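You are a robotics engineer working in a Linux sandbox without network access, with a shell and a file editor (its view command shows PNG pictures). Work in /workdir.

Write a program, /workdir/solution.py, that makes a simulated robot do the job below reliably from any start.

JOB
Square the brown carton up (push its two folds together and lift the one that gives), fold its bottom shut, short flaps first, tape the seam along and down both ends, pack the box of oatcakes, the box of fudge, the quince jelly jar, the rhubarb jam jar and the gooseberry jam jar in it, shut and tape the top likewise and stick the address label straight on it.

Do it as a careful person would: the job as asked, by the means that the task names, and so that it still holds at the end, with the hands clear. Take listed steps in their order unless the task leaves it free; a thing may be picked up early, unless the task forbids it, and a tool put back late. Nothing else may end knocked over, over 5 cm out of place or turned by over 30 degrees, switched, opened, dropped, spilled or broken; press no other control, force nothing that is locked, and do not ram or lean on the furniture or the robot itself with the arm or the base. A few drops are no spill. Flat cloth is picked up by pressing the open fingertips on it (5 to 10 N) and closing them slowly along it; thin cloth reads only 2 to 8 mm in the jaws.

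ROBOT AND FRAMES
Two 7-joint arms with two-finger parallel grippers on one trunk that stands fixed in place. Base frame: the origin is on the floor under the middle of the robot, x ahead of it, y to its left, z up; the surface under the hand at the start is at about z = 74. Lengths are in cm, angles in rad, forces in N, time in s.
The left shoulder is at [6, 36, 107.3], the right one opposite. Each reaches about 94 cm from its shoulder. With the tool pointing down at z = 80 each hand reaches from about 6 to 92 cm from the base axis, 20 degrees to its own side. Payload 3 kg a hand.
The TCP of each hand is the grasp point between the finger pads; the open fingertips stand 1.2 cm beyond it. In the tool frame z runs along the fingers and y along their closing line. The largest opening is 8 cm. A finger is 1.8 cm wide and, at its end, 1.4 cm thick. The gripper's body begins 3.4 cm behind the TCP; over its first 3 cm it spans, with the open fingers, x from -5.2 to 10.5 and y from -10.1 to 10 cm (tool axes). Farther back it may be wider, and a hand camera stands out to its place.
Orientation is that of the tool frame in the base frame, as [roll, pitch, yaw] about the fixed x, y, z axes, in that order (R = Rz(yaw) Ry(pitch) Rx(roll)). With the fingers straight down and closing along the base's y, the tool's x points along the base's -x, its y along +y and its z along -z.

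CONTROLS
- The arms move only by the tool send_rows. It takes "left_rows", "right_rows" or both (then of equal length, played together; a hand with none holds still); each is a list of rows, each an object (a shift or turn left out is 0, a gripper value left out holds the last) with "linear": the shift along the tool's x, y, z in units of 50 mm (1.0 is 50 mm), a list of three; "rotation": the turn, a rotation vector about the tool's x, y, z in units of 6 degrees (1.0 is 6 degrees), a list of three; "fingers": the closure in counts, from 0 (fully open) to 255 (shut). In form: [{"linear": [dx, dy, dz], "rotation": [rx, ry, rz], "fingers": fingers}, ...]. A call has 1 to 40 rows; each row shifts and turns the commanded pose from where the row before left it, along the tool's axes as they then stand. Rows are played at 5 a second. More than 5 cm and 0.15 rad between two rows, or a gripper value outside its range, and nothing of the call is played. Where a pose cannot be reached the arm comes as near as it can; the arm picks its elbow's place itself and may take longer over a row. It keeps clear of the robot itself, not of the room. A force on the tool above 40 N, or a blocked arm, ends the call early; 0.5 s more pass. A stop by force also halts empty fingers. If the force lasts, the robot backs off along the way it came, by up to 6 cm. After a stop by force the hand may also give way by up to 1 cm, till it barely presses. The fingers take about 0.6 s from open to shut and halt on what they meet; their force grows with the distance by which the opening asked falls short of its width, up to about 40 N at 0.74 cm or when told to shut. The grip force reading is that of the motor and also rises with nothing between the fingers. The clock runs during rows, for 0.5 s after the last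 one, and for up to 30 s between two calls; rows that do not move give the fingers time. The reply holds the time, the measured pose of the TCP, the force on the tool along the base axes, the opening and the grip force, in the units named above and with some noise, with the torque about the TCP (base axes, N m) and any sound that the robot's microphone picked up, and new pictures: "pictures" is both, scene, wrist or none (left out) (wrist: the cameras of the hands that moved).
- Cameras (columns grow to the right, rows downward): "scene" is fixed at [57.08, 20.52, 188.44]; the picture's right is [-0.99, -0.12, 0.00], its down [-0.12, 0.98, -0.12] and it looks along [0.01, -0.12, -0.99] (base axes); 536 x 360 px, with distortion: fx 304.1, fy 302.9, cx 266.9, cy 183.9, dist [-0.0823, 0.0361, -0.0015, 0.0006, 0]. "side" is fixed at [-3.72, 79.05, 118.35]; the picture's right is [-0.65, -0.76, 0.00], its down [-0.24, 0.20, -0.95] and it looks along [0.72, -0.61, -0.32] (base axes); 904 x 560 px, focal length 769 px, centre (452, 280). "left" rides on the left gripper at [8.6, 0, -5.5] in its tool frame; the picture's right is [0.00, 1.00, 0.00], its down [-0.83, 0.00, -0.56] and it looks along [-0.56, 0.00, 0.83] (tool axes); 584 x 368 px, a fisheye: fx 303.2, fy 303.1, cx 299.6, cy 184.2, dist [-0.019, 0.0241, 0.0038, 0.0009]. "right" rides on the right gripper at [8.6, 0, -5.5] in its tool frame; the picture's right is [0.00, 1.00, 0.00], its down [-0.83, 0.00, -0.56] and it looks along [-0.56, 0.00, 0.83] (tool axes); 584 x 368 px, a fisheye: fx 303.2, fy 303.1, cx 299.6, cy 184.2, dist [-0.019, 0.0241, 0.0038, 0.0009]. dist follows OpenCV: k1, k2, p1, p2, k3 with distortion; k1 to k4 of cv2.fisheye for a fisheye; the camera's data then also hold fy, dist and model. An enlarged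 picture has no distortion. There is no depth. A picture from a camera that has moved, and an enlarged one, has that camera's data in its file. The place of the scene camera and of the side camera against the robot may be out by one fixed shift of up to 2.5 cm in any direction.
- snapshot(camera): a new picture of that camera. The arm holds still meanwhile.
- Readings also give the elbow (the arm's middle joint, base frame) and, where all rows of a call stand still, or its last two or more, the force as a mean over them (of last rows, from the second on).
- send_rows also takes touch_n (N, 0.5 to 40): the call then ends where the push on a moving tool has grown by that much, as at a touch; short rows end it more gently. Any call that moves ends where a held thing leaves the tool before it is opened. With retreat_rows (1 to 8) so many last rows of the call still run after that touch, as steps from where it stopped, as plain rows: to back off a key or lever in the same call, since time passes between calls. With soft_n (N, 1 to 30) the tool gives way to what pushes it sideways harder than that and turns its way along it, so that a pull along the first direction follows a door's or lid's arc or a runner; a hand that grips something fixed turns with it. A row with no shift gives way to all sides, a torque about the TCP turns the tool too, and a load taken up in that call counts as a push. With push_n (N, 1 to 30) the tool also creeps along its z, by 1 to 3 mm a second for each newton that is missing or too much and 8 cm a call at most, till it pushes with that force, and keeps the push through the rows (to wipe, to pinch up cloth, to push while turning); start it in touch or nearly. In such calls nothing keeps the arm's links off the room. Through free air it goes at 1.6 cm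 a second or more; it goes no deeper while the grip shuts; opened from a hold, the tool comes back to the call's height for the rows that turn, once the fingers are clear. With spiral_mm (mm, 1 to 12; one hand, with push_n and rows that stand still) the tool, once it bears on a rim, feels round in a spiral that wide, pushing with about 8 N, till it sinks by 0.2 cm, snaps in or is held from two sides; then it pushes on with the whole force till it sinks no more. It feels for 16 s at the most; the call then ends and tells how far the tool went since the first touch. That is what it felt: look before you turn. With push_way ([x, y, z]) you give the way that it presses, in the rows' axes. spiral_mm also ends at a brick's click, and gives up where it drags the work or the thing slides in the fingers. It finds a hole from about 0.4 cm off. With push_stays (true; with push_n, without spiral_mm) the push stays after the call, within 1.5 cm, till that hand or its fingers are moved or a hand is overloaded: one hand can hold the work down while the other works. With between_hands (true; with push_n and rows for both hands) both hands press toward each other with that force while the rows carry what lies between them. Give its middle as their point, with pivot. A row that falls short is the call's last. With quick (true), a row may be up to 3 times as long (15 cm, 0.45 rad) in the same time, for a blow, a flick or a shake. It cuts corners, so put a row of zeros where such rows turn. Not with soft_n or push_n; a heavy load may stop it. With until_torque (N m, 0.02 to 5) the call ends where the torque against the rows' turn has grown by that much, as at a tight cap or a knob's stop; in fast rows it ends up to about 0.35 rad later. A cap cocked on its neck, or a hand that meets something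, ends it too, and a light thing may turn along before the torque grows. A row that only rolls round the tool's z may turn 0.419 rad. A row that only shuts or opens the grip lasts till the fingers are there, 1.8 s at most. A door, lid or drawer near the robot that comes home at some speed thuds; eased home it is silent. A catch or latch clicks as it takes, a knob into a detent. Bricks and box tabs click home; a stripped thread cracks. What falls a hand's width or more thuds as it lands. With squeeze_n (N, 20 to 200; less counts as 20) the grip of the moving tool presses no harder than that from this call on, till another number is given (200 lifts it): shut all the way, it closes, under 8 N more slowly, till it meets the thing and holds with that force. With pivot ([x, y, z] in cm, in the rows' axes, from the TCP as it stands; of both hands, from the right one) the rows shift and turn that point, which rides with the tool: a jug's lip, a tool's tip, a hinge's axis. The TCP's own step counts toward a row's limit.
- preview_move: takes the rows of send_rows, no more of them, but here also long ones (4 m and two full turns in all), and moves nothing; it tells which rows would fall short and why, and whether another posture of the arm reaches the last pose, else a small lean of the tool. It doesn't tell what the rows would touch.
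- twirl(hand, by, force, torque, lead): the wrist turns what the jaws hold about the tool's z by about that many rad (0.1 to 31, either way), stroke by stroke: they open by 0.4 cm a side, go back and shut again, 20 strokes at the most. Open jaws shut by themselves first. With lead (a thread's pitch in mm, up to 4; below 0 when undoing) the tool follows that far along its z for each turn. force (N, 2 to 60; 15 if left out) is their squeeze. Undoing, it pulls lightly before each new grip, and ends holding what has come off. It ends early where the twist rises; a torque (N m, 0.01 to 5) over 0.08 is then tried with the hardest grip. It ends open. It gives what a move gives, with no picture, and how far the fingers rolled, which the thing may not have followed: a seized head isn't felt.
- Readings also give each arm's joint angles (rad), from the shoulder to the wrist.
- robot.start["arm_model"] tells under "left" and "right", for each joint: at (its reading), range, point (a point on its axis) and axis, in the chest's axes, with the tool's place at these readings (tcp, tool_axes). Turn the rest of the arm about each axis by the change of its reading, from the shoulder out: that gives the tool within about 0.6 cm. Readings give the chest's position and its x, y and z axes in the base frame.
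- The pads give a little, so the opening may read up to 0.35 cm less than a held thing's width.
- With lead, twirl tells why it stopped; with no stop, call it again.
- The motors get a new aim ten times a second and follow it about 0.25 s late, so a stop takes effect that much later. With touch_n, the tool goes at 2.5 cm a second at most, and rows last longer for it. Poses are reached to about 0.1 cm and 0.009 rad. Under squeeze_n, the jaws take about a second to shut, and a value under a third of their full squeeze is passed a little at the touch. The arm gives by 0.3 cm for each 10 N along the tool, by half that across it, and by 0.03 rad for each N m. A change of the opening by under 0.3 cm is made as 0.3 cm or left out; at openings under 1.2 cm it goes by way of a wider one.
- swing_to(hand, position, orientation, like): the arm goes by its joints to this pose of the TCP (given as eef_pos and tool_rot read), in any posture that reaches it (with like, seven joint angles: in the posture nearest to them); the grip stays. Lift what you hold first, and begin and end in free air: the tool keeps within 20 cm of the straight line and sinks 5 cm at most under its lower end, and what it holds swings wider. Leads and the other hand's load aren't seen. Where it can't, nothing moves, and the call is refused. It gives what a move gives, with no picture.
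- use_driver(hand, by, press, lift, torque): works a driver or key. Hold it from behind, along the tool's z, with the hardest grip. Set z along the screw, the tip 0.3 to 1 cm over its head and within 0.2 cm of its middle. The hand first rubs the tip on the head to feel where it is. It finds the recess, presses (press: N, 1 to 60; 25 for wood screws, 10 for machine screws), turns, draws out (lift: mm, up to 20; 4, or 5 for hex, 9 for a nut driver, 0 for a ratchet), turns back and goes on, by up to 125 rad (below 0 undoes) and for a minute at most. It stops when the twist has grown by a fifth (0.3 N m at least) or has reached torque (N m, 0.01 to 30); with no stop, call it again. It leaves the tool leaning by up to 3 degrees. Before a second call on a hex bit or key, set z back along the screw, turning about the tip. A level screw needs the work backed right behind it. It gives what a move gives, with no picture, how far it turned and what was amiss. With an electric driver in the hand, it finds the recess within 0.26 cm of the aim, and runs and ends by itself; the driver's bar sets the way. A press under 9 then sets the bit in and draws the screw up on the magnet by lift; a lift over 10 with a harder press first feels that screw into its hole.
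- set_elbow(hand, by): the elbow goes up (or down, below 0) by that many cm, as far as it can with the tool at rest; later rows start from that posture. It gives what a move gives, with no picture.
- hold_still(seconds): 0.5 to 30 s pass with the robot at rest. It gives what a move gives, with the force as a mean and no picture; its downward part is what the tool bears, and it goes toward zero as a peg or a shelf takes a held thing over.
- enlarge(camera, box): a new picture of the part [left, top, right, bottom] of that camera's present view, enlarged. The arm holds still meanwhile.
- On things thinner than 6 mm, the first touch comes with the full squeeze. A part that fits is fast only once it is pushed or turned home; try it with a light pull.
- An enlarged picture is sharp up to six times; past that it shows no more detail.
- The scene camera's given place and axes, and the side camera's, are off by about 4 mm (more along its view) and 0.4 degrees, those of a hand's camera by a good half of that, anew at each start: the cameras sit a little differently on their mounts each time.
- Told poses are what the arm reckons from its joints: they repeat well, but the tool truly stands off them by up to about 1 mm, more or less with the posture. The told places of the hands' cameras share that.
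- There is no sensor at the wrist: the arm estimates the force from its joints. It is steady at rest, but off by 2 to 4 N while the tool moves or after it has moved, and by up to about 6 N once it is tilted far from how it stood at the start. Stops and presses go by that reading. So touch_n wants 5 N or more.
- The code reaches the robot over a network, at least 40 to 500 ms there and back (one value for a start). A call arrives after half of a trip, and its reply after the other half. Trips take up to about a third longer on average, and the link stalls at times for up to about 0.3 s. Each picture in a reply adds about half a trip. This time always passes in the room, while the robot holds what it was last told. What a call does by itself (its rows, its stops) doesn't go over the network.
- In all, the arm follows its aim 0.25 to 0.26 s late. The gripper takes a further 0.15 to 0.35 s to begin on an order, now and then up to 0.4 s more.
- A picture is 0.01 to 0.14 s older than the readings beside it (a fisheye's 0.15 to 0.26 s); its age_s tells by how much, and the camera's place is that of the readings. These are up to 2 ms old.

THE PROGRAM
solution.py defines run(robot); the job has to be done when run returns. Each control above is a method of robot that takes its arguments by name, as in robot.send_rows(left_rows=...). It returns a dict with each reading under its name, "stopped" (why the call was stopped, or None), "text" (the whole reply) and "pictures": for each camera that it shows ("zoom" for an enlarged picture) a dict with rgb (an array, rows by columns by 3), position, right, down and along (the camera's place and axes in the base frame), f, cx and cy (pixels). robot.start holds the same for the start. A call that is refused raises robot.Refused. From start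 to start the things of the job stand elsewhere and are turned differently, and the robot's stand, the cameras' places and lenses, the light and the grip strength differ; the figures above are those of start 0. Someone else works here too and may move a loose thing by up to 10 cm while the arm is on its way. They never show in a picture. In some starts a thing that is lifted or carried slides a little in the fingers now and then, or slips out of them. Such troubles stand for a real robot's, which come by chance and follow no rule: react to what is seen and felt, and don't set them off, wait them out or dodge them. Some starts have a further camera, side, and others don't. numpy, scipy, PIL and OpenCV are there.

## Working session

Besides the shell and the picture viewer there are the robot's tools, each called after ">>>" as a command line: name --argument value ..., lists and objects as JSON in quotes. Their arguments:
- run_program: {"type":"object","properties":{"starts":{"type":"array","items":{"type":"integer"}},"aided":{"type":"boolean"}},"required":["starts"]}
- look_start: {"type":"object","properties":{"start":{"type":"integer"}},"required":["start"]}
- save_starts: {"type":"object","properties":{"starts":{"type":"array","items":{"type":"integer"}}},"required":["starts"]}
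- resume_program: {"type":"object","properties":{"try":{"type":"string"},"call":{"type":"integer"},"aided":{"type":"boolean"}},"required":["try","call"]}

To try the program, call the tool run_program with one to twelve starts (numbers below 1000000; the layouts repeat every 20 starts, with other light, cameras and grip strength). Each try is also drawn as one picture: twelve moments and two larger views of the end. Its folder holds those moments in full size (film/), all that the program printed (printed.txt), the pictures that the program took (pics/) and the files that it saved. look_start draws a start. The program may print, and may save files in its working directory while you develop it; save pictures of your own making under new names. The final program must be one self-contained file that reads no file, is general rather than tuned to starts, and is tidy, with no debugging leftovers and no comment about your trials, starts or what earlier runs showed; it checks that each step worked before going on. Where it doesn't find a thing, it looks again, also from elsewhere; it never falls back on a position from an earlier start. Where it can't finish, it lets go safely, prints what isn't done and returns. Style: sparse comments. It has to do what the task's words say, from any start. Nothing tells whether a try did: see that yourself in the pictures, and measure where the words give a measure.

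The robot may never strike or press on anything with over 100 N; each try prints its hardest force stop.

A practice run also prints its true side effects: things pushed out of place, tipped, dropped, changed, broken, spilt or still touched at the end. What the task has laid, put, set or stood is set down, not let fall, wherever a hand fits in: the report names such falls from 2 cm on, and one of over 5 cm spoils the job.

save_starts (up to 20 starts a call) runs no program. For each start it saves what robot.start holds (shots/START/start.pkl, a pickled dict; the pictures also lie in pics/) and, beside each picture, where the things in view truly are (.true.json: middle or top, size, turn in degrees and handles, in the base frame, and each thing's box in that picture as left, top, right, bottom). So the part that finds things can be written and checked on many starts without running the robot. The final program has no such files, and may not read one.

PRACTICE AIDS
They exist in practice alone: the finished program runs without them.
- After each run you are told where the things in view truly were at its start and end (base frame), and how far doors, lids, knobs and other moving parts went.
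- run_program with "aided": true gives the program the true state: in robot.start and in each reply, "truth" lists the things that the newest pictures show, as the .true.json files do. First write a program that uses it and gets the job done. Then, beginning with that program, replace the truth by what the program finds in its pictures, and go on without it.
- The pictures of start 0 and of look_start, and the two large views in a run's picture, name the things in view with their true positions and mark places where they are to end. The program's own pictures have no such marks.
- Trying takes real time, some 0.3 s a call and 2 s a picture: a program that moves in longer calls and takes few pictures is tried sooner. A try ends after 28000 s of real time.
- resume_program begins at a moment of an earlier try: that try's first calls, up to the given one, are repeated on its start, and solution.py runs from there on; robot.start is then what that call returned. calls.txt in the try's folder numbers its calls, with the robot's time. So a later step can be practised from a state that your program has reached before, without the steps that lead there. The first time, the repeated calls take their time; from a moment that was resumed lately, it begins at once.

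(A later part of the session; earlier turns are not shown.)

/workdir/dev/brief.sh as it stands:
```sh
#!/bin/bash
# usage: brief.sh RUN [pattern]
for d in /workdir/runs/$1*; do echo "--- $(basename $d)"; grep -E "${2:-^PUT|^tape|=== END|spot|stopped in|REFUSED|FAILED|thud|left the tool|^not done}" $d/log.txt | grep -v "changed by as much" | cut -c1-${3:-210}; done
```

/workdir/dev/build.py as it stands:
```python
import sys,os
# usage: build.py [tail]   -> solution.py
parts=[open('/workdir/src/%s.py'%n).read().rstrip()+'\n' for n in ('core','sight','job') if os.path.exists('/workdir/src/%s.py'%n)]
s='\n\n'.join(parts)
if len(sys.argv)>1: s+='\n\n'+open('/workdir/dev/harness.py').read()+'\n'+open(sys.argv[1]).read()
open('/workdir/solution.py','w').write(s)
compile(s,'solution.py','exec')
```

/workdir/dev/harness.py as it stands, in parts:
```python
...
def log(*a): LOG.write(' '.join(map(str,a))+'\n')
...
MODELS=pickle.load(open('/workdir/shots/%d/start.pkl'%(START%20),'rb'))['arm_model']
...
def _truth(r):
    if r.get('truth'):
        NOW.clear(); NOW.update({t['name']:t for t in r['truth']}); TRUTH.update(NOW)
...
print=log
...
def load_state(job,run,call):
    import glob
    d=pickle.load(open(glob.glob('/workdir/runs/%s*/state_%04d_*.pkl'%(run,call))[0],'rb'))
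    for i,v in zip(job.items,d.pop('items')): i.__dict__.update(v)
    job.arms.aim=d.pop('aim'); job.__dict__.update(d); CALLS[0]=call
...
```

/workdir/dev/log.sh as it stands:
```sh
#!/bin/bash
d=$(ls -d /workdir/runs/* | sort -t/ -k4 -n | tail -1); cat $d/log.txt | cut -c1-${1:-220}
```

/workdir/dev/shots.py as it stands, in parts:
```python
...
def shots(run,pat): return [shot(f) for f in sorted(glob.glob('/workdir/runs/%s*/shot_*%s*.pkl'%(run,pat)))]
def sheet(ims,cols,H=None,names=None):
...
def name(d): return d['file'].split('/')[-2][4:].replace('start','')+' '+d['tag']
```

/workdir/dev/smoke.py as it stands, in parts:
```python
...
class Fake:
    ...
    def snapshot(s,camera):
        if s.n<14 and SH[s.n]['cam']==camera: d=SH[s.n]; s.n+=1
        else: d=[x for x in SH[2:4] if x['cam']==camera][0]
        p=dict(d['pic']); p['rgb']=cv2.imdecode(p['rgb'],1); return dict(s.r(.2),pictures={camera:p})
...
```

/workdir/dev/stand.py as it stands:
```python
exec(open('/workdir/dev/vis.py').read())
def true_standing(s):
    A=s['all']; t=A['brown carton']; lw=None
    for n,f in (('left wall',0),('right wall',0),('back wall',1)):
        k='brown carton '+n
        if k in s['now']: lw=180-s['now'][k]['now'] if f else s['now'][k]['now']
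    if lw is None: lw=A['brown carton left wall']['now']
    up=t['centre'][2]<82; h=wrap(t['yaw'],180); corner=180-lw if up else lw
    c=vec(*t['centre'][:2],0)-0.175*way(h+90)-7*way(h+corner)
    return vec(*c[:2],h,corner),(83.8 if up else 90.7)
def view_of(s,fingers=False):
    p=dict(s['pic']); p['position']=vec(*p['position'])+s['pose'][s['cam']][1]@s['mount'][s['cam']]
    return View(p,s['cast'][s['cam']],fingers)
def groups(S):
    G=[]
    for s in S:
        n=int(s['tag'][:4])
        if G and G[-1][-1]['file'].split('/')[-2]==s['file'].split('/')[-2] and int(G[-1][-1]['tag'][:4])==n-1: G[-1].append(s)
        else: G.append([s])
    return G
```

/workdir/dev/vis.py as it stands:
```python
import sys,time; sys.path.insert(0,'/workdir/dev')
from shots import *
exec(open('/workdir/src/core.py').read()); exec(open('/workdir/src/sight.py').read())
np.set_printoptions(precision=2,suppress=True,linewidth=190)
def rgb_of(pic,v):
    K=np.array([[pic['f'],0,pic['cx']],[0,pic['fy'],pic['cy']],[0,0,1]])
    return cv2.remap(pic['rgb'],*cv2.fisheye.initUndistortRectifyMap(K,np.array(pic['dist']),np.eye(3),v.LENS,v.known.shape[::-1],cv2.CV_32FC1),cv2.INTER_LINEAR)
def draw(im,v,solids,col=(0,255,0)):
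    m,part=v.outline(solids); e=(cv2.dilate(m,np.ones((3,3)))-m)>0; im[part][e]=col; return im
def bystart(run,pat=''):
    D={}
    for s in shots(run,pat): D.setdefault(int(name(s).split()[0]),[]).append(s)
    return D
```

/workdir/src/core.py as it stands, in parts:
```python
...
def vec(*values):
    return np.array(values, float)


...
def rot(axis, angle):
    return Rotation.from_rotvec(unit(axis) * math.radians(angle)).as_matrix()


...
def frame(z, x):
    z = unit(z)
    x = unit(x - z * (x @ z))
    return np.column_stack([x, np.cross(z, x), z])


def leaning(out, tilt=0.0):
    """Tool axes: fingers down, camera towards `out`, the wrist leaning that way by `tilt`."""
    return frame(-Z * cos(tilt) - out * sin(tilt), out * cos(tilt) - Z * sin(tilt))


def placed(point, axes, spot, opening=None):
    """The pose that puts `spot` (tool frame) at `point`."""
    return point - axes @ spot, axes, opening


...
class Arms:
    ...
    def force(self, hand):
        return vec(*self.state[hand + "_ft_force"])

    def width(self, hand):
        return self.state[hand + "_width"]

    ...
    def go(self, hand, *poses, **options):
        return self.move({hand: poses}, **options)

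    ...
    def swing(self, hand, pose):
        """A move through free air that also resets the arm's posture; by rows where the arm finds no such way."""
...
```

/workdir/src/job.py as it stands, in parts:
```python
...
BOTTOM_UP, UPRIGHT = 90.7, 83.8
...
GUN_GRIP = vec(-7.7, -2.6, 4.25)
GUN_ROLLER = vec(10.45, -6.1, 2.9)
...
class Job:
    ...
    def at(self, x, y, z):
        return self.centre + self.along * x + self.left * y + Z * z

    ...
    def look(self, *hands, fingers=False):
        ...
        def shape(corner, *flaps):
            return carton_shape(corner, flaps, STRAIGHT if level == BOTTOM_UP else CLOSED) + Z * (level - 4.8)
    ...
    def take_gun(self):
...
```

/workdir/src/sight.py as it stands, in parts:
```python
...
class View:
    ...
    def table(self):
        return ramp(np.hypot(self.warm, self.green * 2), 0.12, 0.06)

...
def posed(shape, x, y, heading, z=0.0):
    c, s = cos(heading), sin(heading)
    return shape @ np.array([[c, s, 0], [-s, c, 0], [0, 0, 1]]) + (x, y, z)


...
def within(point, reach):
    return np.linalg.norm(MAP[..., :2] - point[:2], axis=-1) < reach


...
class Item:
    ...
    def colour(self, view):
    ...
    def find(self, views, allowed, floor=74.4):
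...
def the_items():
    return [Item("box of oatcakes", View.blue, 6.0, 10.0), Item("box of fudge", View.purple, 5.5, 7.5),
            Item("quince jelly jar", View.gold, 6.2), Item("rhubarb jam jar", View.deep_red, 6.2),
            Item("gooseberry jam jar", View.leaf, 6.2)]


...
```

>>> run_program --starts '[20,21,23,30,35]' --aided true

```text
start 20: the program ran to its end; ended at 394 s after 217 calls; force stops 0; side effects: none; picture: runs/058_start20/film.png
truly, at the start (base frame, cm): brown carton middle [63.1, 11.4, 74.2], turned -83.0 degrees; box of oatcakes middle [69.7, 50.8, 77.4], turned -41.0 degrees; brown carton inside top [58.9, 10.9, 81.3], turned -83.0 degrees; box of fudge middle [69.3, 39.6, 77.1], turned -41.0 degrees; quince jelly jar middle [55.1, 37.6, 77.5], turned -41.0 degrees; rhubarb jam jar middle [62.6, 32.5, 77.5], turned -41.0 degrees; gooseberry jam jar middle [61.0, 44.4, 77.5], turned -41.0 degrees; address label middle [59.2, -40.1, 81.5], turned -104.0 degrees; brown carton back bottom flap middle [56.6, -3.5, 75.1], turned to 0.0 degrees (shut 90.0, open 0.0); brown carton right bottom flap middle [57.4, -6.5, 74.4], turned to -0.0 degrees (shut 90.0, open 0.0); brown carton back wall middle [64.9, -2.4, 75.1], turned to 178.0 degrees (shut 90.0, open 0.0); brown carton right wall middle [65.3, -5.5, 74.4], turned to 2.0 degrees (shut 90.0, open 0.0); red tape gun middle [60.2, -25.6, 76.9], turned 0.0 degrees; brown carton right top flap middle [73.2, -4.4, 74.4], turned to -0.0 degrees (shut 90.0, open 0.0); brown carton back top flap middle [73.2, -1.4, 75.1], turned to 0.0 degrees (shut 90.0, open 0.0); brown carton front bottom flap middle [54.8, 10.3, 74.2], turned to 0.0 degrees (shut 90.0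, open 0.0)
truly, at the end (base frame, cm): brown carton middle [53.2, 13.1, 79.0], turned -4.0 degrees; box of oatcakes middle [48.5, 1.5, 77.7], turned 173.0 degrees; brown carton inside top [52.8, 5.9, 74.8], turned -4.0 degrees; box of fudge middle [64.8, 38.8, 77.1], turned -48.0 degrees; quince jelly jar middle [55.1, 37.6, 77.5], turned -41.0 degrees; rhubarb jam jar middle [62.6, 32.5, 77.5], turned -41.0 degrees; gooseberry jam jar middle [61.0, 44.4, 77.5], turned -41.0 degrees; address label middle [59.2, -40.1, 81.5], turned -104.0 degrees; preserves tray middle [64.7, 41.9, 74.5], turned -41.0 degrees; brown carton front top flap middle [53.5, 16.4, 85.0], turned to -69.6 degrees (shut 90.0, open 0.0); brown carton back top flap middle [52.7, -4.6, 85.1], turned to -68.6 degrees (shut 90.0, open 0.0); brown carton right top flap middle [63.3, 5.2, 87.0], turned to -0.0 degrees (shut 90.0, open 0.0); red tape gun middle [60.5, -25.7, 76.9], turned 1.0 degrees; brown carton left top flap middle [42.9, 6.5, 87.0], turned to 0.2 degrees (shut 90.0, open 0.0); brown carton back wall middle [53.0, -1.3, 79.0], turned to 92.8 degrees (shut 90.0, open 0.0); brown carton right wall middle [63.3, 5.2, 79.0], turned to 87.2 degrees (shut 90.0, open 0.0)
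truly, parts that move: brown carton back bottom flap turns from 90 (shut) to 0 (open) degrees: 0 at the start, -1.9 to 90.3 on the way, 90.2 at the end; brown carton right bottom flap turns from 90 (shut) to 0 (open) degrees: -0 at the start, -0.1 to 103.7 on the way, 89.8 at the end; brown carton back wall turns from 90 (shut) to 0 (open) degrees: 178 at the start, 45.5 to 178 on the way, 92.8 at the end; brown carton right wall turns from 90 (shut) to 0 (open) degrees: 2 at the start, 2 to 134.5 on the way, 87.2 at the end; brown carton right top flap turns from 90 (shut) to 0 (open) degrees: -0 at the start, -0 to -0 on the way, -0 at the end; brown carton back top flap turns from 90 (shut) to 0 (open) degrees: 0 at the start, -134.7 to 4.2 on the way, -68.6 at the end; brown carton front bottom flap turns from 90 (shut) to 0 (open) degrees: 0 at the start, -1.1 to 90.3 on the way, 90.2 at the end; brown carton left wall turns from 90 (shut) to 0 (open) degrees: 2 at the start, 2 to 134.5 on the way, 87.2 at the end

start 21: the program ran to its end; ended at 715 s after 389 calls; force stops 0; side effects: none; picture: runs/058_start21/film.png
truly, at the start (base frame, cm): brown carton middle [45.9, 12.6, 74.2], turned -91.0 degrees; box of oatcakes middle [54.0, 37.0, 77.4], turned -143.0 degrees; brown carton inside top [41.7, 12.7, 81.3], turned -91.0 degrees; box of fudge middle [43.1, 39.8, 77.1], turned -143.0 degrees; quince jelly jar middle [44.2, 54.1, 77.5], turned -143.0 degrees; rhubarb jam jar middle [37.6, 47.9, 77.5], turned -143.0 degrees; gooseberry jam jar middle [49.6, 46.9, 77.5], turned -143.0 degrees; address label middle [49.3, -38.8, 81.5], turned -99.0 degrees; carton leaflet middle [75.7, 7.0, 87.3], turned -91.0 degrees;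 brown carton back top flap middle [53.9, -1.6, 75.1], turned to 0.0 degrees (shut 90.0, open 0.0); preserves tray middle [46.3, 43.8, 74.5], turned -143.0 degrees; brown carton back wall middle [45.5, -1.4, 75.1], turned to 178.0 degrees (shut 90.0, open 0.0); brown carton front top flap middle [54.2, 12.4, 74.2], turned to 0.0 degrees (shut 90.0, open 0.0); brown carton left top flap middle [53.9, 15.4, 74.8], turned to 0.0 degrees (shut 90.0, open 0.0); brown carton left wall middle [45.9, 15.6, 74.8], turned to 2.0 degrees (shut 90.0, open 0.0); brown carton back bottom flap middle [37.1, -1.1, 75.1], turned to 0.0 degrees (shut 90.0, open 0.0)
truly, at the end (base frame, cm): brown carton middle [49.7, 12.8, 79.0], turned -1.0 degrees; box of oatcakes middle [45.3, 0.9, 77.7], turned 176.0 degrees; brown carton inside top [49.6, 5.6, 74.8], turned -1.0 degrees; box of fudge middle [55.0, 0.8, 77.5], turned -86.0 degrees; quince jelly jar middle [56.0, 7.4, 77.8], turned -143.0 degrees; rhubarb jam jar middle [49.9, 7.4, 77.4], turned -143.0 degrees; gooseberry jam jar middle [44.5, 7.6, 77.8], turned 175.0 degrees; address label middle [49.8, 2.3, 84.0], turned -92.0 degrees; brown carton front top flap middle [49.7, 9.2, 83.8], turned to 90.1 degrees (shut 90.0, open 0.0); brown carton back top flap middle [50.2, 2.0, 83.8], turned to 90.1 degrees (shut 90.0, open 0.0); brown carton left top flap middle [43.3, 5.9, 83.4], turned to 89.8 degrees (shut 90.0, open 0.0); brown carton right top flap middle [56.6, 5.3, 83.4], turned to 89.8 degrees (shut 90.0, open 0.0); brown carton back wall middle [50.1, -1.6, 79.0], turned to 92.8 degrees (shut 90.0, open 0.0); brown carton right wall middle [60.1, 5.4, 79.0], turned to 87.2 degrees (shut 90.0, open 0.0); brown carton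 left wall middle [39.8, 5.7, 79.0], turned to 87.2 degrees (shut 90.0, open 0.0); red tape gun middle [47.9, -24.0, 76.9], turned 0.0 degrees
truly, parts that move: brown carton back top flap turns from 90 (shut) to 0 (open) degrees: 0 at the start, -135 to 90.3 on the way, 90.1 at the end; brown carton back wall turns from 90 (shut) to 0 (open) degrees: 178 at the start, 45 to 178 on the way, 92.8 at the end; brown carton front top flap turns from 90 (shut) to 0 (open) degrees: 0 at the start, -134.3 to 90.3 on the way, 90.1 at the end; brown carton left top flap turns from 90 (shut) to 0 (open) degrees: 0 at the start, 0 to 101.6 on the way, 89.8 at the end; brown carton left wall turns from 90 (shut) to 0 (open) degrees: 2 at the start, 2 to 135 on the way, 87.2 at the end; brown carton back bottom flap turns from 90 (shut) to 0 (open) degrees: 0 at the start, -1.7 to 90.3 on the way, 90 at the end; brown carton left bottom flap turns from 90 (shut) to 0 (open) degrees: 0 at the start, 0 to 101.4 on the way, 89.7 at the end; brown carton right top flap turns from 90 (shut) to 0 (open) degrees: -0 at the start, -0 to 103.3 on the way, 89.8 at the end

start 23: the program ran to its end; ended at 419 s after 216 calls; force stops 0; side effects: none; picture: runs/058_start23/film.png
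truly, at the start (base frame, cm): brown carton middle [66.2, 1.9, 74.2], turned -114.0 degrees; box of oatcakes middle [79.1, 26.8, 77.4], turned -170.0 degrees; brown carton inside top [62.3, 3.6, 81.3], turned -114.0 degrees; box of fudge middle [70.6, 34.2, 77.1], turned -170.0 degrees; quince jelly jar middle [78.0, 46.5, 77.5], turned -170.0 degrees; rhubarb jam jar middle [69.3, 43.8, 77.5], turned -170.0 degrees; gooseberry jam jar middle [79.6, 37.6, 77.5], turned -169.0 degrees; address label middle [62.1, -49.6, 81.5], turned -103.0 degrees; brown carton back top flap middle [68.2, -14.2, 75.1], turned to 0.0 degrees (shut 90.0, open 0.0); brown carton back wall middle [60.5, -10.9, 75.1], turned to 178.0 degrees (shut 90.0, open 0.0); brown carton back bottom flap middle [52.8, -7.5, 75.1], turned to 0.0 degrees (shut 90.0, open 0.0); brown carton right bottom flap middle [52.0, -10.4, 74.4], turned to -0.0 degrees (shut 90.0, open 0.0); red tape gun middle [64.9, -35.1, 76.9], turned 0.0 degrees; brown carton front top flap middle [73.8, -1.4, 74.2], turned to 0.0 degrees (shut 90.0, open 0.0); brown carton left top flap middle [74.7, 1.5, 74.8], turned to 0.0 degrees (shut 90.0, open 0.0); brown carton left wall middle [67.4, 4.7, 74.8], turned to 2.0 degrees (shut 90.0, open 0.0)
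truly, at the end (base frame, cm): brown carton middle [57.5, 13.3, 79.0], turned 2.0 degrees; box of oatcakes middle [53.8, 1.4, 77.7], turned 177.0 degrees; brown carton inside top [57.7, 6.2, 74.8], turned 2.0 degrees; box of fudge middle [70.6, 34.2, 77.1], turned -169.0 degrees; quince jelly jar middle [78.0, 46.5, 77.5], turned -169.0 degrees; rhubarb jam jar middle [69.3, 43.8, 77.5], turned -169.0 degrees; gooseberry jam jar middle [79.6, 37.6, 77.5], turned -169.0 degrees; address label middle [62.1, -49.6, 81.5], turned -103.0 degrees; preserves tray middle [75.3, 36.3, 74.5], turned -169.0 degrees; brown carton front top flap middle [57.4, 16.7, 85.0], turned to -70.0 degrees (shut 90.0, open 0.0); brown carton back top flap middle [58.6, -4.3, 85.1], turned to -68.8 degrees (shut 90.0, open 0.0); brown carton right top flap middle [68.2, 6.5, 87.0], turned to 0.0 degrees (shut 90.0, open 0.0); brown carton right wall middle [68.2, 6.5, 79.0], turned to 87.2 degrees (shut 90.0, open 0.0); brown carton left top flap middle [47.8, 5.8, 87.0], turned to 0.1 degrees (shut 90.0, open 0.0); brown carton back wall middle [58.5, -1.0, 79.0], turned to 92.8 degrees (shut 90.0, open 0.0); red tape gun middle [66.0, -34.9, 76.9], turned 1.0 degrees
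truly, parts that move: brown carton back top flap turns from 90 (shut) to 0 (open) degrees: 0 at the start, -134.2 to 4.8 on the way, -68.8 at the end; brown carton back wall turns from 90 (shut) to 0 (open) degrees: 178 at the start, 45 to 178 on the way, 92.8 at the end; brown carton back bottom flap turns from 90 (shut) to 0 (open) degrees: 0 at the start, -1.9 to 90.2 on the way, 90.1 at the end; brown carton right bottom flap turns from 90 (shut) to 0 (open) degrees: -0 at the start, -0 to 103.9 on the way, 89.8 at the end; brown carton front top flap turns from 90 (shut) to 0 (open) degrees: 0 at the start, -136.1 to 2.2 on the way, -70 at the end; brown carton left top flap turns from 90 (shut) to 0 (open) degrees: 0 at the start, 0 to 0.1 on the way, 0.1 at the end; brown carton left wall turns from 90 (shut) to 0 (open) degrees: 2 at the start, 2 to 135 on the way, 87.2 at the end; brown carton right top flap turns from 90 (shut) to 0 (open) degrees: -0 at the start, -0 to -0 on the way, 0 at the end

start 30: the program ran to its end; ended at 223 s after 120 calls; force stops 0; side effects: parcel back bottom is still touched; parcel front bottom is still touched; parcel gun is still touched; picture: runs/058_start30/film.png
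truly, at the start (base frame, cm): brown carton middle [50.5, -1.3, 74.2], turned -94.0 degrees; box of oatcakes middle [65.4, 41.2, 77.4], turned -73.0 degrees; brown carton inside top [46.3, -1.0, 81.3], turned -94.0 degrees; box of fudge middle [59.1, 31.9, 77.1], turned -73.0 degrees; quince jelly jar middle [46.0, 37.8, 77.5], turned -73.0 degrees; rhubarb jam jar middle [49.7, 29.5, 77.5], turned -73.0 degrees; gooseberry jam jar middle [54.6, 40.5, 77.5], turned -73.0 degrees; address label middle [55.2, -48.4, 81.5], turned -92.0 degrees; brown carton back top flap middle [57.8, -15.8, 75.1], turned to 0.0 degrees (shut 90.0, open 0.0); brown carton back wall middle [49.5, -15.2, 75.1], turned to 178.0 degrees (shut 90.0, open 0.0); preserves tray middle [56.4, 36.4, 74.5], turned -73.0 degrees; brown carton back bottom flap middle [41.1, -14.6, 75.1], turned to 0.0 degrees (shut 90.0, open 0.0); brown carton front top flap middle [58.8, -1.9, 74.2], turned to 0.0 degrees (shut 90.0, open 0.0); brown carton right bottom flap middle [41.3, -17.7, 74.4], turned to -0.0 degrees (shut 90.0, open 0.0); brown carton left top flap middle [58.6, 1.1, 74.8], turned to 0.0 degrees (shut 90.0, open 0.0); brown carton left wall middle [50.7, 1.7, 74.8], turned to 2.0 degrees (shut 90.0, open 0.0)
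truly, at the end (base frame, cm): brown carton middle [55.7, 11.1, 85.9], turned 177.0 degrees; box of oatcakes middle [65.4, 41.2, 77.4], turned -73.0 degrees; brown carton inside top [55.3, 3.9, 90.1], turned 177.0 degrees; box of fudge middle [59.1, 31.9, 77.1], turned -73.0 degrees; quince jelly jar middle [46.0, 37.8, 77.5], turned -73.0 degrees; rhubarb jam jar middle [49.7, 29.5, 77.5], turned -73.0 degrees; gooseberry jam jar middle [54.6, 40.5, 77.5], turned -73.0 degrees; address label middle [55.2, -48.4, 81.5], turned -92.0 degrees; brown carton right bottom flap middle [48.3, 4.1, 90.3], turned to 89.7 degrees (shut 90.0, open 0.0); brown carton front bottom flap middle [55.5, 7.5, 90.7], turned to 90.0 degrees (shut 90.0, open 0.0); brown carton back bottom flap middle [54.4, 0.3, 90.7], turned to 89.9 degrees (shut 90.0, open 0.0); red tape gun middle [67.9, 4.5, 105.4], turned 44.0 degrees; brown carton back wall middle [54.2, -3.2, 85.9], turned to 92.8 degrees (shut 90.0, open 0.0); brown carton left bottom flap middle [61.6, 3.7, 90.3], turned to 89.7 degrees (shut 90.0, open 0.0); brown carton right top flap middle [44.8, 4.5, 77.9], turned to -0.0 degrees (shut 90.0, open 0.0); brown carton left wall middle [65.1, 3.4, 85.9], turned to 87.2 degrees (shut 90.0, open 0.0)
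truly, parts that move: brown carton back top flap turns from 90 (shut) to 0 (open) degrees: 0 at the start, 0 to 4.8 on the way, 4.7 at the end; brown carton back wall turns from 90 (shut) to 0 (open) degrees: 178 at the start, 45 to 178 on the way, 92.8 at the end; brown carton back bottom flap turns from 90 (shut) to 0 (open) degrees: 0 at the start, -1.7 to 90.1 on the way, 89.9 at the end; brown carton front top flap turns from 90 (shut) to 0 (open) degrees: 0 at the start, -0.5 to 0.7 on the way, 0.1 at the end; brown carton right bottom flap turns from 90 (shut) to 0 (open) degrees: -0 at the start, -0 to 102.9 on the way, 89.7 at the end; brown carton left top flap turns from 90 (shut) to 0 (open) degrees: 0 at the start, 0 to 0 on the way, 0 at the end; brown carton left wall turns from 90 (shut) to 0 (open) degrees: 2 at the start, 2 to 135 on the way, 87.2 at the end; brown carton right top flap turns from 90 (shut) to 0 (open) degrees: -0 at the start, -0 to -0 on the way, -0 at the end

start 35: the program ran to its end; ended at 534 s after 300 calls; force stops 0; side effects: parcel back top is still touched; parcel front top is still touched; picture: runs/058_start35/film.png
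truly, at the start (base frame, cm): brown carton middle [47.3, 6.9, 74.2], turned -103.0 degrees; box of oatcakes middle [63.6, 35.4, 77.4], turned -122.0 degrees; brown carton inside top [43.2, 7.8, 81.3], turned -103.0 degrees; box of fudge middle [52.5, 34.1, 77.1], turned -122.0 degrees; quince jelly jar middle [48.4, 47.8, 77.5], turned -122.0 degrees; rhubarb jam jar middle [44.5, 39.6, 77.5], turned -122.0 degrees; gooseberry jam jar middle [56.0, 43.0, 77.5], turned -122.0 degrees; address label middle [53.6, -46.0, 81.5], turned -87.0 degrees; brown carton back wall middle [44.1, -6.7, 75.1], turned to 178.0 degrees (shut 90.0, open 0.0); brown carton back top flap middle [52.2, -8.7, 75.1], turned to 0.0 degrees (shut 90.0, open 0.0); brown carton back bottom flap middle [35.9, -4.8, 75.1], turned to 0.0 degrees (shut 90.0, open 0.0); brown carton front top flap middle [55.5, 4.9, 74.2], turned to 0.0 degrees (shut 90.0, open 0.0); brown carton right bottom flap middle [35.6, -7.8, 74.4], turned to -0.0 degrees (shut 90.0, open 0.0); brown carton left wall middle [48.0, 9.8, 74.8], turned to 2.0 degrees (shut 90.0, open 0.0); brown carton left top flap middle [55.8, 8.0, 74.8], turned to 0.0 degrees (shut 90.0, open 0.0); brown carton front bottom flap middle [39.1, 8.8, 74.2], turned to 0.0 degrees (shut 90.0, open 0.0)
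truly, at the end (base frame, cm): brown carton middle [53.7, 13.0, 79.0], turned -6.0 degrees; box of oatcakes middle [48.3, 1.5, 77.7], turned 174.0 degrees; brown carton inside top [52.9, 5.8, 74.8], turned -6.0 degrees; box of fudge middle [58.3, 0.9, 77.5], turned -85.0 degrees; quince jelly jar middle [59.2, 7.0, 77.8], turned -122.0 degrees; rhubarb jam jar middle [53.1, 7.6, 77.4], turned -123.0 degrees; gooseberry jam jar middle [47.6, 8.5, 77.8], turned -168.0 degrees; address label middle [53.6, -46.0, 81.5], turned -87.0 degrees; brown carton left top flap middle [46.6, 6.7, 83.4], turned to 90.0 degrees (shut 90.0, open 0.0); brown carton front top flap middle [53.3, 9.4, 83.8], turned to 90.3 degrees (shut 90.0, open 0.0); brown carton back top flap middle [53.1, 2.2, 83.8], turned to 90.3 degrees (shut 90.0, open 0.0); brown carton left wall middle [43.1, 6.9, 79.0], turned to 87.2 degrees (shut 90.0, open 0.0); brown carton back wall middle [52.7, -1.4, 79.0], turned to 92.8 degrees (shut 90.0, open 0.0); brown carton left bottom flap middle [46.6, 6.7, 74.5], turned to 89.7 degrees (shut 90.0, open 0.0); brown carton right top flap middle [59.8, 4.9, 83.4], turned to 90.0 degrees (shut 90.0, open 0.0); brown carton front bottom flap middle [53.3, 9.4, 74.2], turned to 90.0 degrees (shut 90.0, open 0.0)
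truly, parts that move: brown carton back wall turns from 90 (shut) to 0 (open) degrees: 178 at the start, 45 to 178 on the way, 92.8 at the end; brown carton back top flap turns from 90 (shut) to 0 (open) degrees: 0 at the start, -136 to 90.3 on the way, 90.3 at the end; brown carton back bottom flap turns from 90 (shut) to 0 (open) degrees: 0 at the start, -1.7 to 90.3 on the way, 90 at the end; brown carton front top flap turns from 90 (shut) to 0 (open) degrees: 0 at the start, -133.6 to 90.3 on the way, 90.3 at the end; brown carton right bottom flap turns from 90 (shut) to 0 (open) degrees: -0 at the start, -0 to 103 on the way, 89.7 at the end; brown carton left wall turns from 90 (shut) to 0 (open) degrees: 2 at the start, 2 to 135 on the way, 87.2 at the end; brown carton left top flap turns from 90 (shut) to 0 (open) degrees: 0 at the start, 0 to 102 on the way, 90 at the end; brown carton front bottom flap turns from 90 (shut) to 0 (open) degrees: 0 at the start, -1.5 to 90.3 on the way, 90 at the end
```

```bash
cd /workdir; rm -rf runs/057_*/pics; dev/brief.sh 058
```

```text
--- 058_start20
spot [54.  6.  0.]
tape 12 2 Counter({'rip': 12, 'snap': 1})
PUT box of oatcakes {'oatc': (-4.7, -4.5, 77.7, -5, 0)}
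#217 put_in:1066 t=394 L[67.8 38.  98.9] F[-1  0  2] w1.1 heard: thud stopped in row 7 (left hand): the held thing left the tool; the commanded pose is now the measured one
FAILED Slip('stopped in row 7 (left hand): the held thing left the tool; the commanded pose is now the measured one') [('whole', 1262), ('pack', 1088), ('put_logged', 1242), ('put_in', 1066), ('go', 188), ('mov
--- 058_start21
spot [50.5  6.   0. ]
tape 13 1 Counter({'rip': 13, 'snap': 1})
PUT box of oatcakes {'oatc': (-4.8, -4.7, 77.7, -2, 0)}
PUT box of fudge {'oatc': (-4.7, -4.9, 77.7, -3, 0), 'fudg': (5.0, -4.8, 77.5, 4, 0)}
PUT quince jelly jar {'oatc': (-4.7, -4.8, 77.7, -3, 0), 'fudg': (5.0, -4.6, 77.5, 4, 0), 'quin': (5.9, 1.9, 77.8, 38, 0)}
PUT rhubarb jam jar {'oatc': (-4.7, -4.7, 77.7, -3, 0), 'fudg': (5.0, -4.6, 77.5, 4, 0), 'quin': (5.9, 1.9, 77.8, 38, 0), 'rhub': (-0.3, 1.9, 77.4, 38, 0)}
PUT gooseberry jam jar {'oatc': (-4.7, -4.8, 77.7, -3, 0), 'fudg': (5.0, -4.6, 77.5, 4, 0), 'quin': (5.9, 1.9, 77.8, 38, 0), 'rhub': (-0.3, 1.8, 77.4, 38, 0), 'goos': (-5.7, 1.9, 77.8, -4, 0)}
tape 13 1 Counter({'rip': 13, 'snap': 1})
=== END call 389 t=715
--- 058_start23
spot [59.  6.  0.]
tape 14 0 Counter({'rip': 14, 'snap': 1})
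PUT box of oatcakes {'oatc': (-4.7, -4.8, 77.7, -6, 0)}
FAILED Trouble('the box of fudge could not be taken') [('whole', 1262), ('pack', 1088), ('put_logged', 1242), ('put_in', 1065), ('pick', 1055)]
--- 058_start30
spot [54.  6.  0.]
FAILED Trouble('the tape did not stick') [('whole', 1262), ('<lambda>', 1149), ('seal', 969), ('tape', 933)]
--- 058_start35
spot [54.  6.  0.]
tape 13 1 Counter({'rip': 13, 'snap': 1})
PUT box of oatcakes {'oatc': (-4.4, -5.0, 77.7, 0, 0)}
PUT box of fudge {'oatc': (-4.5, -4.9, 77.7, -1, 0), 'fudg': (5.4, -4.6, 77.5, 11, 0)}
PUT quince jelly jar {'oatc': (-4.3, -4.8, 77.7, 0, 0), 'fudg': (5.6, -4.3, 77.5, 12, 0), 'quin': (5.9, 1.9, 77.8, -26, 0)}
PUT rhubarb jam jar {'oatc': (-4.3, -4.9, 77.7, 0, 0), 'fudg': (5.7, -4.2, 77.5, 12, 0), 'quin': (5.9, 1.8, 77.8, -26, 0), 'rhub': (-0.2, 1.9, 77.5, -26, 0)}
PUT gooseberry jam jar {'oatc': (-4.3, -4.9, 77.7, 0, 0), 'fudg': (5.7, -4.3, 77.5, 12, 0), 'quin': (6.0, 1.8, 77.8, -26, 0), 'rhub': (-0.2, 1.9, 77.5, -26, 0), 'goos': (-5.8, 2.0, 77.8, 18, 0)}
FAILED Trouble('the carton is not as it should be') [('whole', 1262), ('<lambda>', 1151), ('shut', 965), ('see_standing', 685), ('see_logged', 1225), ('see', 676)]
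```

```bash
cd /workdir
grep -E "pick|put_in" runs/058_start20/log.txt | tail -8 | cut -c1-150;  echo; tail -14 runs/058_start23/log.txt | cut -c1-110; echo; sed -n '/STEP 5/,$p' runs/058_start30/log.txt | cut -c1-110 | head -20; python3 -c "
import cv2
i=cv2.imread('runs/058_start21/film.png'); cv2.imwrite('/tmp/m.png',i[-400:])"
```

```text
#209 pick:1038 t=383 L[ 68.2  38.1 101.1] F[-2 -1  2] w4.0
#210 pick:1039 t=385 L[ 68.2  38.1 101.1] F[-1 -1  1] w8.0
#212 pick:1044 t=386 L[68.8 39.1 86.1] F[0 0 2] w8.0
#214 pick:1050 t=388 L[67.8 38.  82.6] F[-1  0  1] w6.2
#215 pick:1051 t=389 L[67.8 38.1 80. ] F[0 0 2] w6.2
#216 pick:1051 t=391 L[67.8 38.1 80. ] F[0 0 2] w3.9
#217 put_in:1066 t=394 L[67.8 38.  98.9] F[-1  0  2] w1.1 heard: thud stopped in row 7 (left hand): the held thing left the tool; the commanded pose i
FAILED Slip('stopped in row 7 (left hand): the held thing left the tool; the commanded pose is now the measured one') [('whole', 1262), ('pack', 1088)

#198 pick:1047 t=399 L[ 70.5  35.8 101.1] F[ 0  1 -2] w8.0
#199 pick:1038 t=400
#200 pick:1039 t=401
#202 pick:1044 t=403 L[70.4 35.8 86.2] F[1 0 1] w8.0
#204 pick:1047 t=406 L[ 70.6  35.8 101. ] F[1 2 0] w8.0
#205 pick:1038 t=408
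#206 pick:1039 t=409
#208 pick:1044 t=411 L[70.4 36.  86.2] F[1 0 2] w8.0
#210 pick:1047 t=413 L[ 70.4  35.9 101.2] F[-1  1  0] w8.0
#211 pick:1038 t=414
#212 pick:1039 t=415
#214 pick:1044 t=417 L[70.8 34.8 86.2] F[0 2 0] w8.0
#216 pick:1047 t=419 L[ 70.8  34.8 101.1] F[0 0 0] w8.0
FAILED Trouble('the box of fudge could not be taken') [('whole', 1262), ('pack', 1088), ('put_logged', 1242), 

=== STEP 5 taping the bottom call 85 t=179
#86 take_gun:876 t=182 R[ 56.4 -35.9 106.2] F[ 0 -1  1] w4.2
#88 take_gun:883 t=184 R[ 53.6 -36.   83.3] F[-1 -1  1] w4.8
#89 take_gun:884 t=187 R[ 53.6 -36.   78.2] F[ 0 -2  2] w4.8
#90 take_gun:884 t=188 R[ 53.6 -36.   78.2] F[ 0 -1  1] w2.2
#91 take_gun:885 t=191 R[ 53.4 -36.  108.2] F[ 0 -1 -4] w2.2
#92 tape:929 t=194 R[ 64.2 -11.7 112.8] F[-2  0 -5] w2.2
#93 tape:930 t=197 R[ 68.2   2.  105.2] F[-1  0 -4] w2.2
#94 unroll:917 t=198 R[ 67.4   2.1 105.2] F[ 0 -1 -3] w2.2
#95 unroll:917 t=199 R[ 67.2   2.1 105.2] F[ 0  0 -3] w2.2
#96 unroll:917 t=200 R[ 66.9   2.  105.1] F[ 3  0 -4] w2.2
#97 unroll:917 t=200 R[ 66.7   2.1 105.2] F[ 4  0 -4] w2.2
#98 unroll:917 t=201 R[ 66.3   2.1 105.2] F[ 4  0 -4] w2.2
#99 unroll:917 t=202 R[ 66.    2.1 105.2] F[ 3  0 -4] w2.3
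#100 unroll:917 t=203 R[ 65.7   2.2 105.2] F[ 3  1 -4] w2.3
#101 unroll:917 t=204 R[ 65.4   2.2 105.1] F[ 4  1 -4] w2.3
#102 unroll:917 t=205 R[ 65.2   2.2 105.2] F[ 5  1 -4] w2.3
#103 unroll:917 t=206 R[ 67.4   2.1 106.5] F[-3  0 -5] w2.2
#104 unroll:917 t=207 R[ 67.1   2.  106.6] F[ 0  0 -4] w2.2
#105 unroll:917 t=208 R[ 66.8   2.1 106.6] F[ 2  1 -4] w2.2
```

View /tmp/m.png

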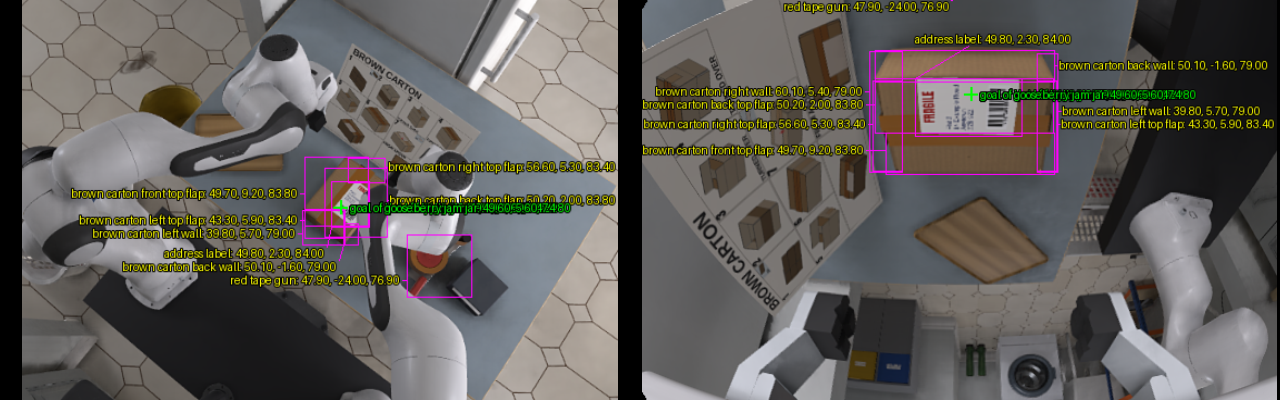

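```bash
cd /workdir; cat > /tmp/e.py <<'E'
exec(open('/workdir/dev/stand.py').read())
for s in shots('058','put_in'):
    p,R=s['pose']['left']
    for k,v in s['now'].items():
        if ('box of' in k or ' jar' in k) and v['centre'][2]>88: print(name(s),k[:12],R.T@(vec(*v['centre'])-p),v['tilt'])
I=the_items(); ims=[]
S=shots('058_start23','pick')[2:6]
for s in S:
    v=view_of(s,True); it=I[1]; t=s['all'][it.name]; im=rgb_of(s['pic'],v)
    pose=(*t['centre'][:2],t['yaw']+90)
    f=it.find([v],within(vec(*pose),5)); F=[]
    draw(im,v,posed(it.shape(6),*pose,74.4))
    if f: draw(im,v,f.shape(*f.values),(255,0,0)); print(f.values-(*pose,0),f.inside,f.around)
    ims+=[im[:,200:600],it.colour(v)[:,200:600]*255]
s=shots('058_start35','shut')[-1]; v=view_of(s); ims+=[rgb_of(s['pic'],v),v.table()*255]
sheet(ims[:4]+ims[-2:],4,260)
E
python3 /tmp/e.py
```

```text
20 0196_put_in box of oatca [-1.44 -0.09  2.59] 0
21 0183_put_in box of oatca [-1.31 -0.09  2.78] 1
21 0205_put_in box of fudge [-1.44  0.06  2.86] 3
21 0227_put_in quince jelly [0.41 0.05 2.81] 0
21 0244_put_in rhubarb jam  [-0.12  0.03  2.87] 0
21 0261_put_in gooseberry j [ 0.54 -0.04  2.79] 0
23 0180_put_in box of oatca [-1.78 -0.09  2.88] 0
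35 0182_put_in box of oatca [-1.33 -0.05  2.7 ] 0
35 0204_put_in box of fudge [-1.85  0.02  2.83] 0
35 0226_put_in quince jelly [0.46 0.03 2.81] 0
35 0243_put_in rhubarb jam  [-0.21 -0.1   2.8 ] 1
35 0260_put_in gooseberry j [ 0.43 -0.01  2.87] 0
[  0.24  -0.2  179.78   1.53] 0.9519235428853251 0.0
[  0.23  -0.26 180.     1.06] 0.9440710679540094 0.0
```

View /tmp/m.png

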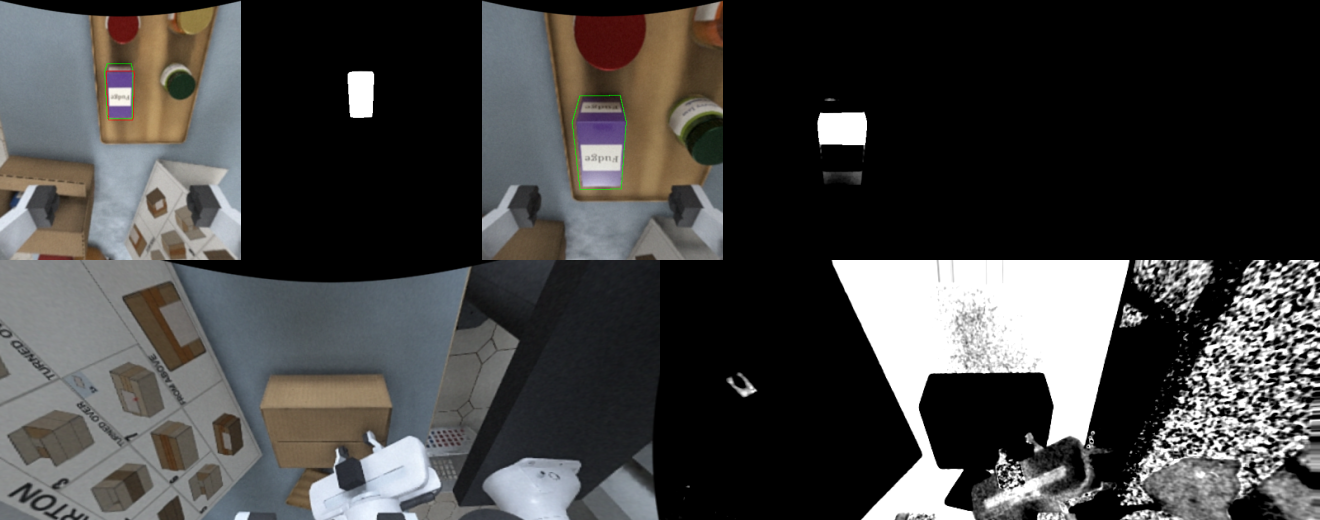

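```bash
cd /workdir; cat >> dev/harness.py <<'E'
def gun_in_hand(job,robot,tag=''):
    _truth(robot.snapshot(camera='scene')); t=NOW.get('red tape gun')
    if not t: return log('GUN unseen')
    p,R=job.arms.pose('right'); c=R.T@(vec(*t['centre'])-p); h=R.T@(vec(*t['handles'][0])-p)
    log('GUN',tag,'centre',c,'handle',h,'pivot %.1f'%math.degrees(math.atan2(c[2]-h[2],h[0]-c[0])),'w',job.arms.width('right'),job.arms.state['right_grasp_force'])
E
cat > /tmp/t.py <<'E'
def trial(robot):
    job=JOB[0]=Job(robot,MODELS); load_state(job,'058_start30',85); arms=job.arms; level=BOTTOM_UP
    VERBOSE[0]=False
    job.take_gun(); gun_in_hand(job,robot,'lifted'); job.look('right')
    roller = leaning(-X).T @ (GUN_ROLLER - GUN_GRIP)
    def gun(x, z, lean, y=0):
        return placed(job.at(x, y, level + 0.35 + z), rot(job.left, -lean) @ frame(job.left, Z), roller)
    arms.swing("right", gun(10, 94 - level, 10, -14)); gun_in_hand(job,robot,'swung'); job.look('right','left')
    arms.go("right", gun(13.5, 94 - level, 10, -4), gun(13.5, 1, 10)); gun_in_hand(job,robot,'over'); job.look('right','left')
    arms.go("right", gun(13.2, -4.4, 10)); gun_in_hand(job,robot,'wall')
    for x in (12,11.4,10.8):
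        arms.go("right", gun(x, -4.4, 10),step=.5); gun_in_hand(job,robot,x); log(arms.force('right'),arms.heard)
    job.look('right','left')
E
python3 dev/build.py /tmp/t.py
```

```text
(no output)
```

>>> resume_program --try "runs/058_start30" --call 85 --aided true

```text
start 30: the program ran to its end; ended at 204 s after 26 calls; force stops 0; side effects: parcel back bottom is still touched; parcel front bottom is still touched; parcel gun is still touched; picture: runs/059_start30/film.png
truly, at the start (base frame, cm): brown carton middle [50.5, -1.3, 74.2], turned -94.0 degrees; box of oatcakes middle [65.4, 41.2, 77.4], turned -73.0 degrees; brown carton inside top [46.3, -1.0, 81.3], turned -94.0 degrees; box of fudge middle [59.1, 31.9, 77.1], turned -73.0 degrees; quince jelly jar middle [46.0, 37.8, 77.5], turned -73.0 degrees; rhubarb jam jar middle [49.7, 29.5, 77.5], turned -73.0 degrees; gooseberry jam jar middle [54.6, 40.5, 77.5], turned -73.0 degrees; address label middle [55.2, -48.4, 81.5], turned -92.0 degrees; brown carton back top flap middle [57.8, -15.8, 75.1], turned to 0.0 degrees (shut 90.0, open 0.0); brown carton back wall middle [49.5, -15.2, 75.1], turned to 178.0 degrees (shut 90.0, open 0.0); preserves tray middle [56.4, 36.4, 74.5], turned -73.0 degrees; brown carton back bottom flap middle [41.1, -14.6, 75.1], turned to 0.0 degrees (shut 90.0, open 0.0); brown carton front top flap middle [58.8, -1.9, 74.2], turned to 0.0 degrees (shut 90.0, open 0.0); brown carton right bottom flap middle [41.3, -17.7, 74.4], turned to -0.0 degrees (shut 90.0, open 0.0); brown carton left top flap middle [58.6, 1.1, 74.8], turned to 0.0 degrees (shut 90.0, open 0.0); brown carton left wall middle [50.7, 1.7, 74.8], turned to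 2.0 degrees (shut 90.0, open 0.0)
truly, at the end (base frame, cm): brown carton middle [55.7, 11.1, 85.9], turned 177.0 degrees; box of oatcakes middle [65.4, 41.2, 77.4], turned -73.0 degrees; brown carton inside top [55.3, 3.9, 90.1], turned 177.0 degrees; box of fudge middle [59.1, 31.9, 77.1], turned -73.0 degrees; quince jelly jar middle [46.0, 37.8, 77.5], turned -73.0 degrees; rhubarb jam jar middle [49.7, 29.5, 77.5], turned -73.0 degrees; gooseberry jam jar middle [54.6, 40.5, 77.5], turned -73.0 degrees; address label middle [55.2, -48.4, 81.5], turned -92.0 degrees; brown carton right bottom flap middle [48.3, 4.2, 90.3], turned to 89.7 degrees (shut 90.0, open 0.0); brown carton front bottom flap middle [55.5, 7.5, 90.7], turned to 90.0 degrees (shut 90.0, open 0.0); red tape gun middle [68.5, 4.7, 102.2], turned 51.0 degrees; brown carton back bottom flap middle [54.4, 0.4, 90.7], turned to 89.9 degrees (shut 90.0, open 0.0); brown carton right wall middle [44.8, 4.5, 85.9], turned to 87.2 degrees (shut 90.0, open 0.0); brown carton back wall middle [54.2, -3.2, 85.9], turned to 92.8 degrees (shut 90.0, open 0.0); brown carton left bottom flap middle [61.6, 3.7, 90.3], turned to 89.7 degrees (shut 90.0, open 0.0); brown carton right top flap middle [44.8, 4.5, 77.9], turned to -0.0 degrees (shut 90.0, open 0.0)
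truly, parts that move: brown carton back top flap turns from 90 (shut) to 0 (open) degrees: 0 at the start, 0 to 4.8 on the way, 3.2 at the end; brown carton back wall turns from 90 (shut) to 0 (open) degrees: 178 at the start, 45 to 178 on the way, 92.8 at the end; brown carton back bottom flap turns from 90 (shut) to 0 (open) degrees: 0 at the start, -1.7 to 90.1 on the way, 89.9 at the end; brown carton front top flap turns from 90 (shut) to 0 (open) degrees: 0 at the start, -0.5 to 2.6 on the way, -0.2 at the end; brown carton right bottom flap turns from 90 (shut) to 0 (open) degrees: -0 at the start, -0 to 102.9 on the way, 89.7 at the end; brown carton left top flap turns from 90 (shut) to 0 (open) degrees: 0 at the start, 0 to 0 on the way, 0 at the end; brown carton left wall turns from 90 (shut) to 0 (open) degrees: 2 at the start, 2 to 135 on the way, 87.2 at the end; brown carton left bottom flap turns from 90 (shut) to 0 (open) degrees: 0 at the start, 0 to 101.7 on the way, 89.7 at the end
```

```bash
cd /workdir; dev/log.sh 200; python3 - <<'E'
exec(open('/workdir/dev/stand.py').read())
S=[s for s in shots('059','trial') if s['cam']!='scene']
sheet([s['pic']['rgb'] for s in S],4,230,[s['tag']+s['cam'] for s in S])
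E
```

```text
GUN lifted centre [-3.41  1.72  2.6 ] handle [ 5.43 -0.   -0.43] pivot 18.9 w 2.18 22.5
GUN swung centre [-3.37  1.67  2.74] handle [ 5.48 -0.01 -0.42] pivot 19.7 w 2.18 23.2
GUN over centre [-3.31  1.68  2.72] handle [ 5.5  -0.   -0.45] pivot 19.8 w 2.18 23.0
GUN wall centre [-3.4   1.8   2.71] handle [ 5.44  0.03 -0.45] pivot 19.7 w 2.18 23.5
GUN 12 centre [-3.35  1.71  2.74] handle [ 5.49  0.04 -0.45] pivot 19.9 w 2.18 22.4
[ 1.6  0.1 -3.2] Counter()
GUN 11.4 centre [-3.34  1.76  2.65] handle [ 5.46 -0.03 -0.36] pivot 18.9 w 2.21 23.4
[ 3.7 -0.7 -3.7] Counter()
GUN 10.8 centre [-3.34  1.92  2.7 ] handle [ 5.45 -0.26 -0.31] pivot 18.9 w 2.28 23.2
[ 3.8  0.1 -3.3] Counter()
```

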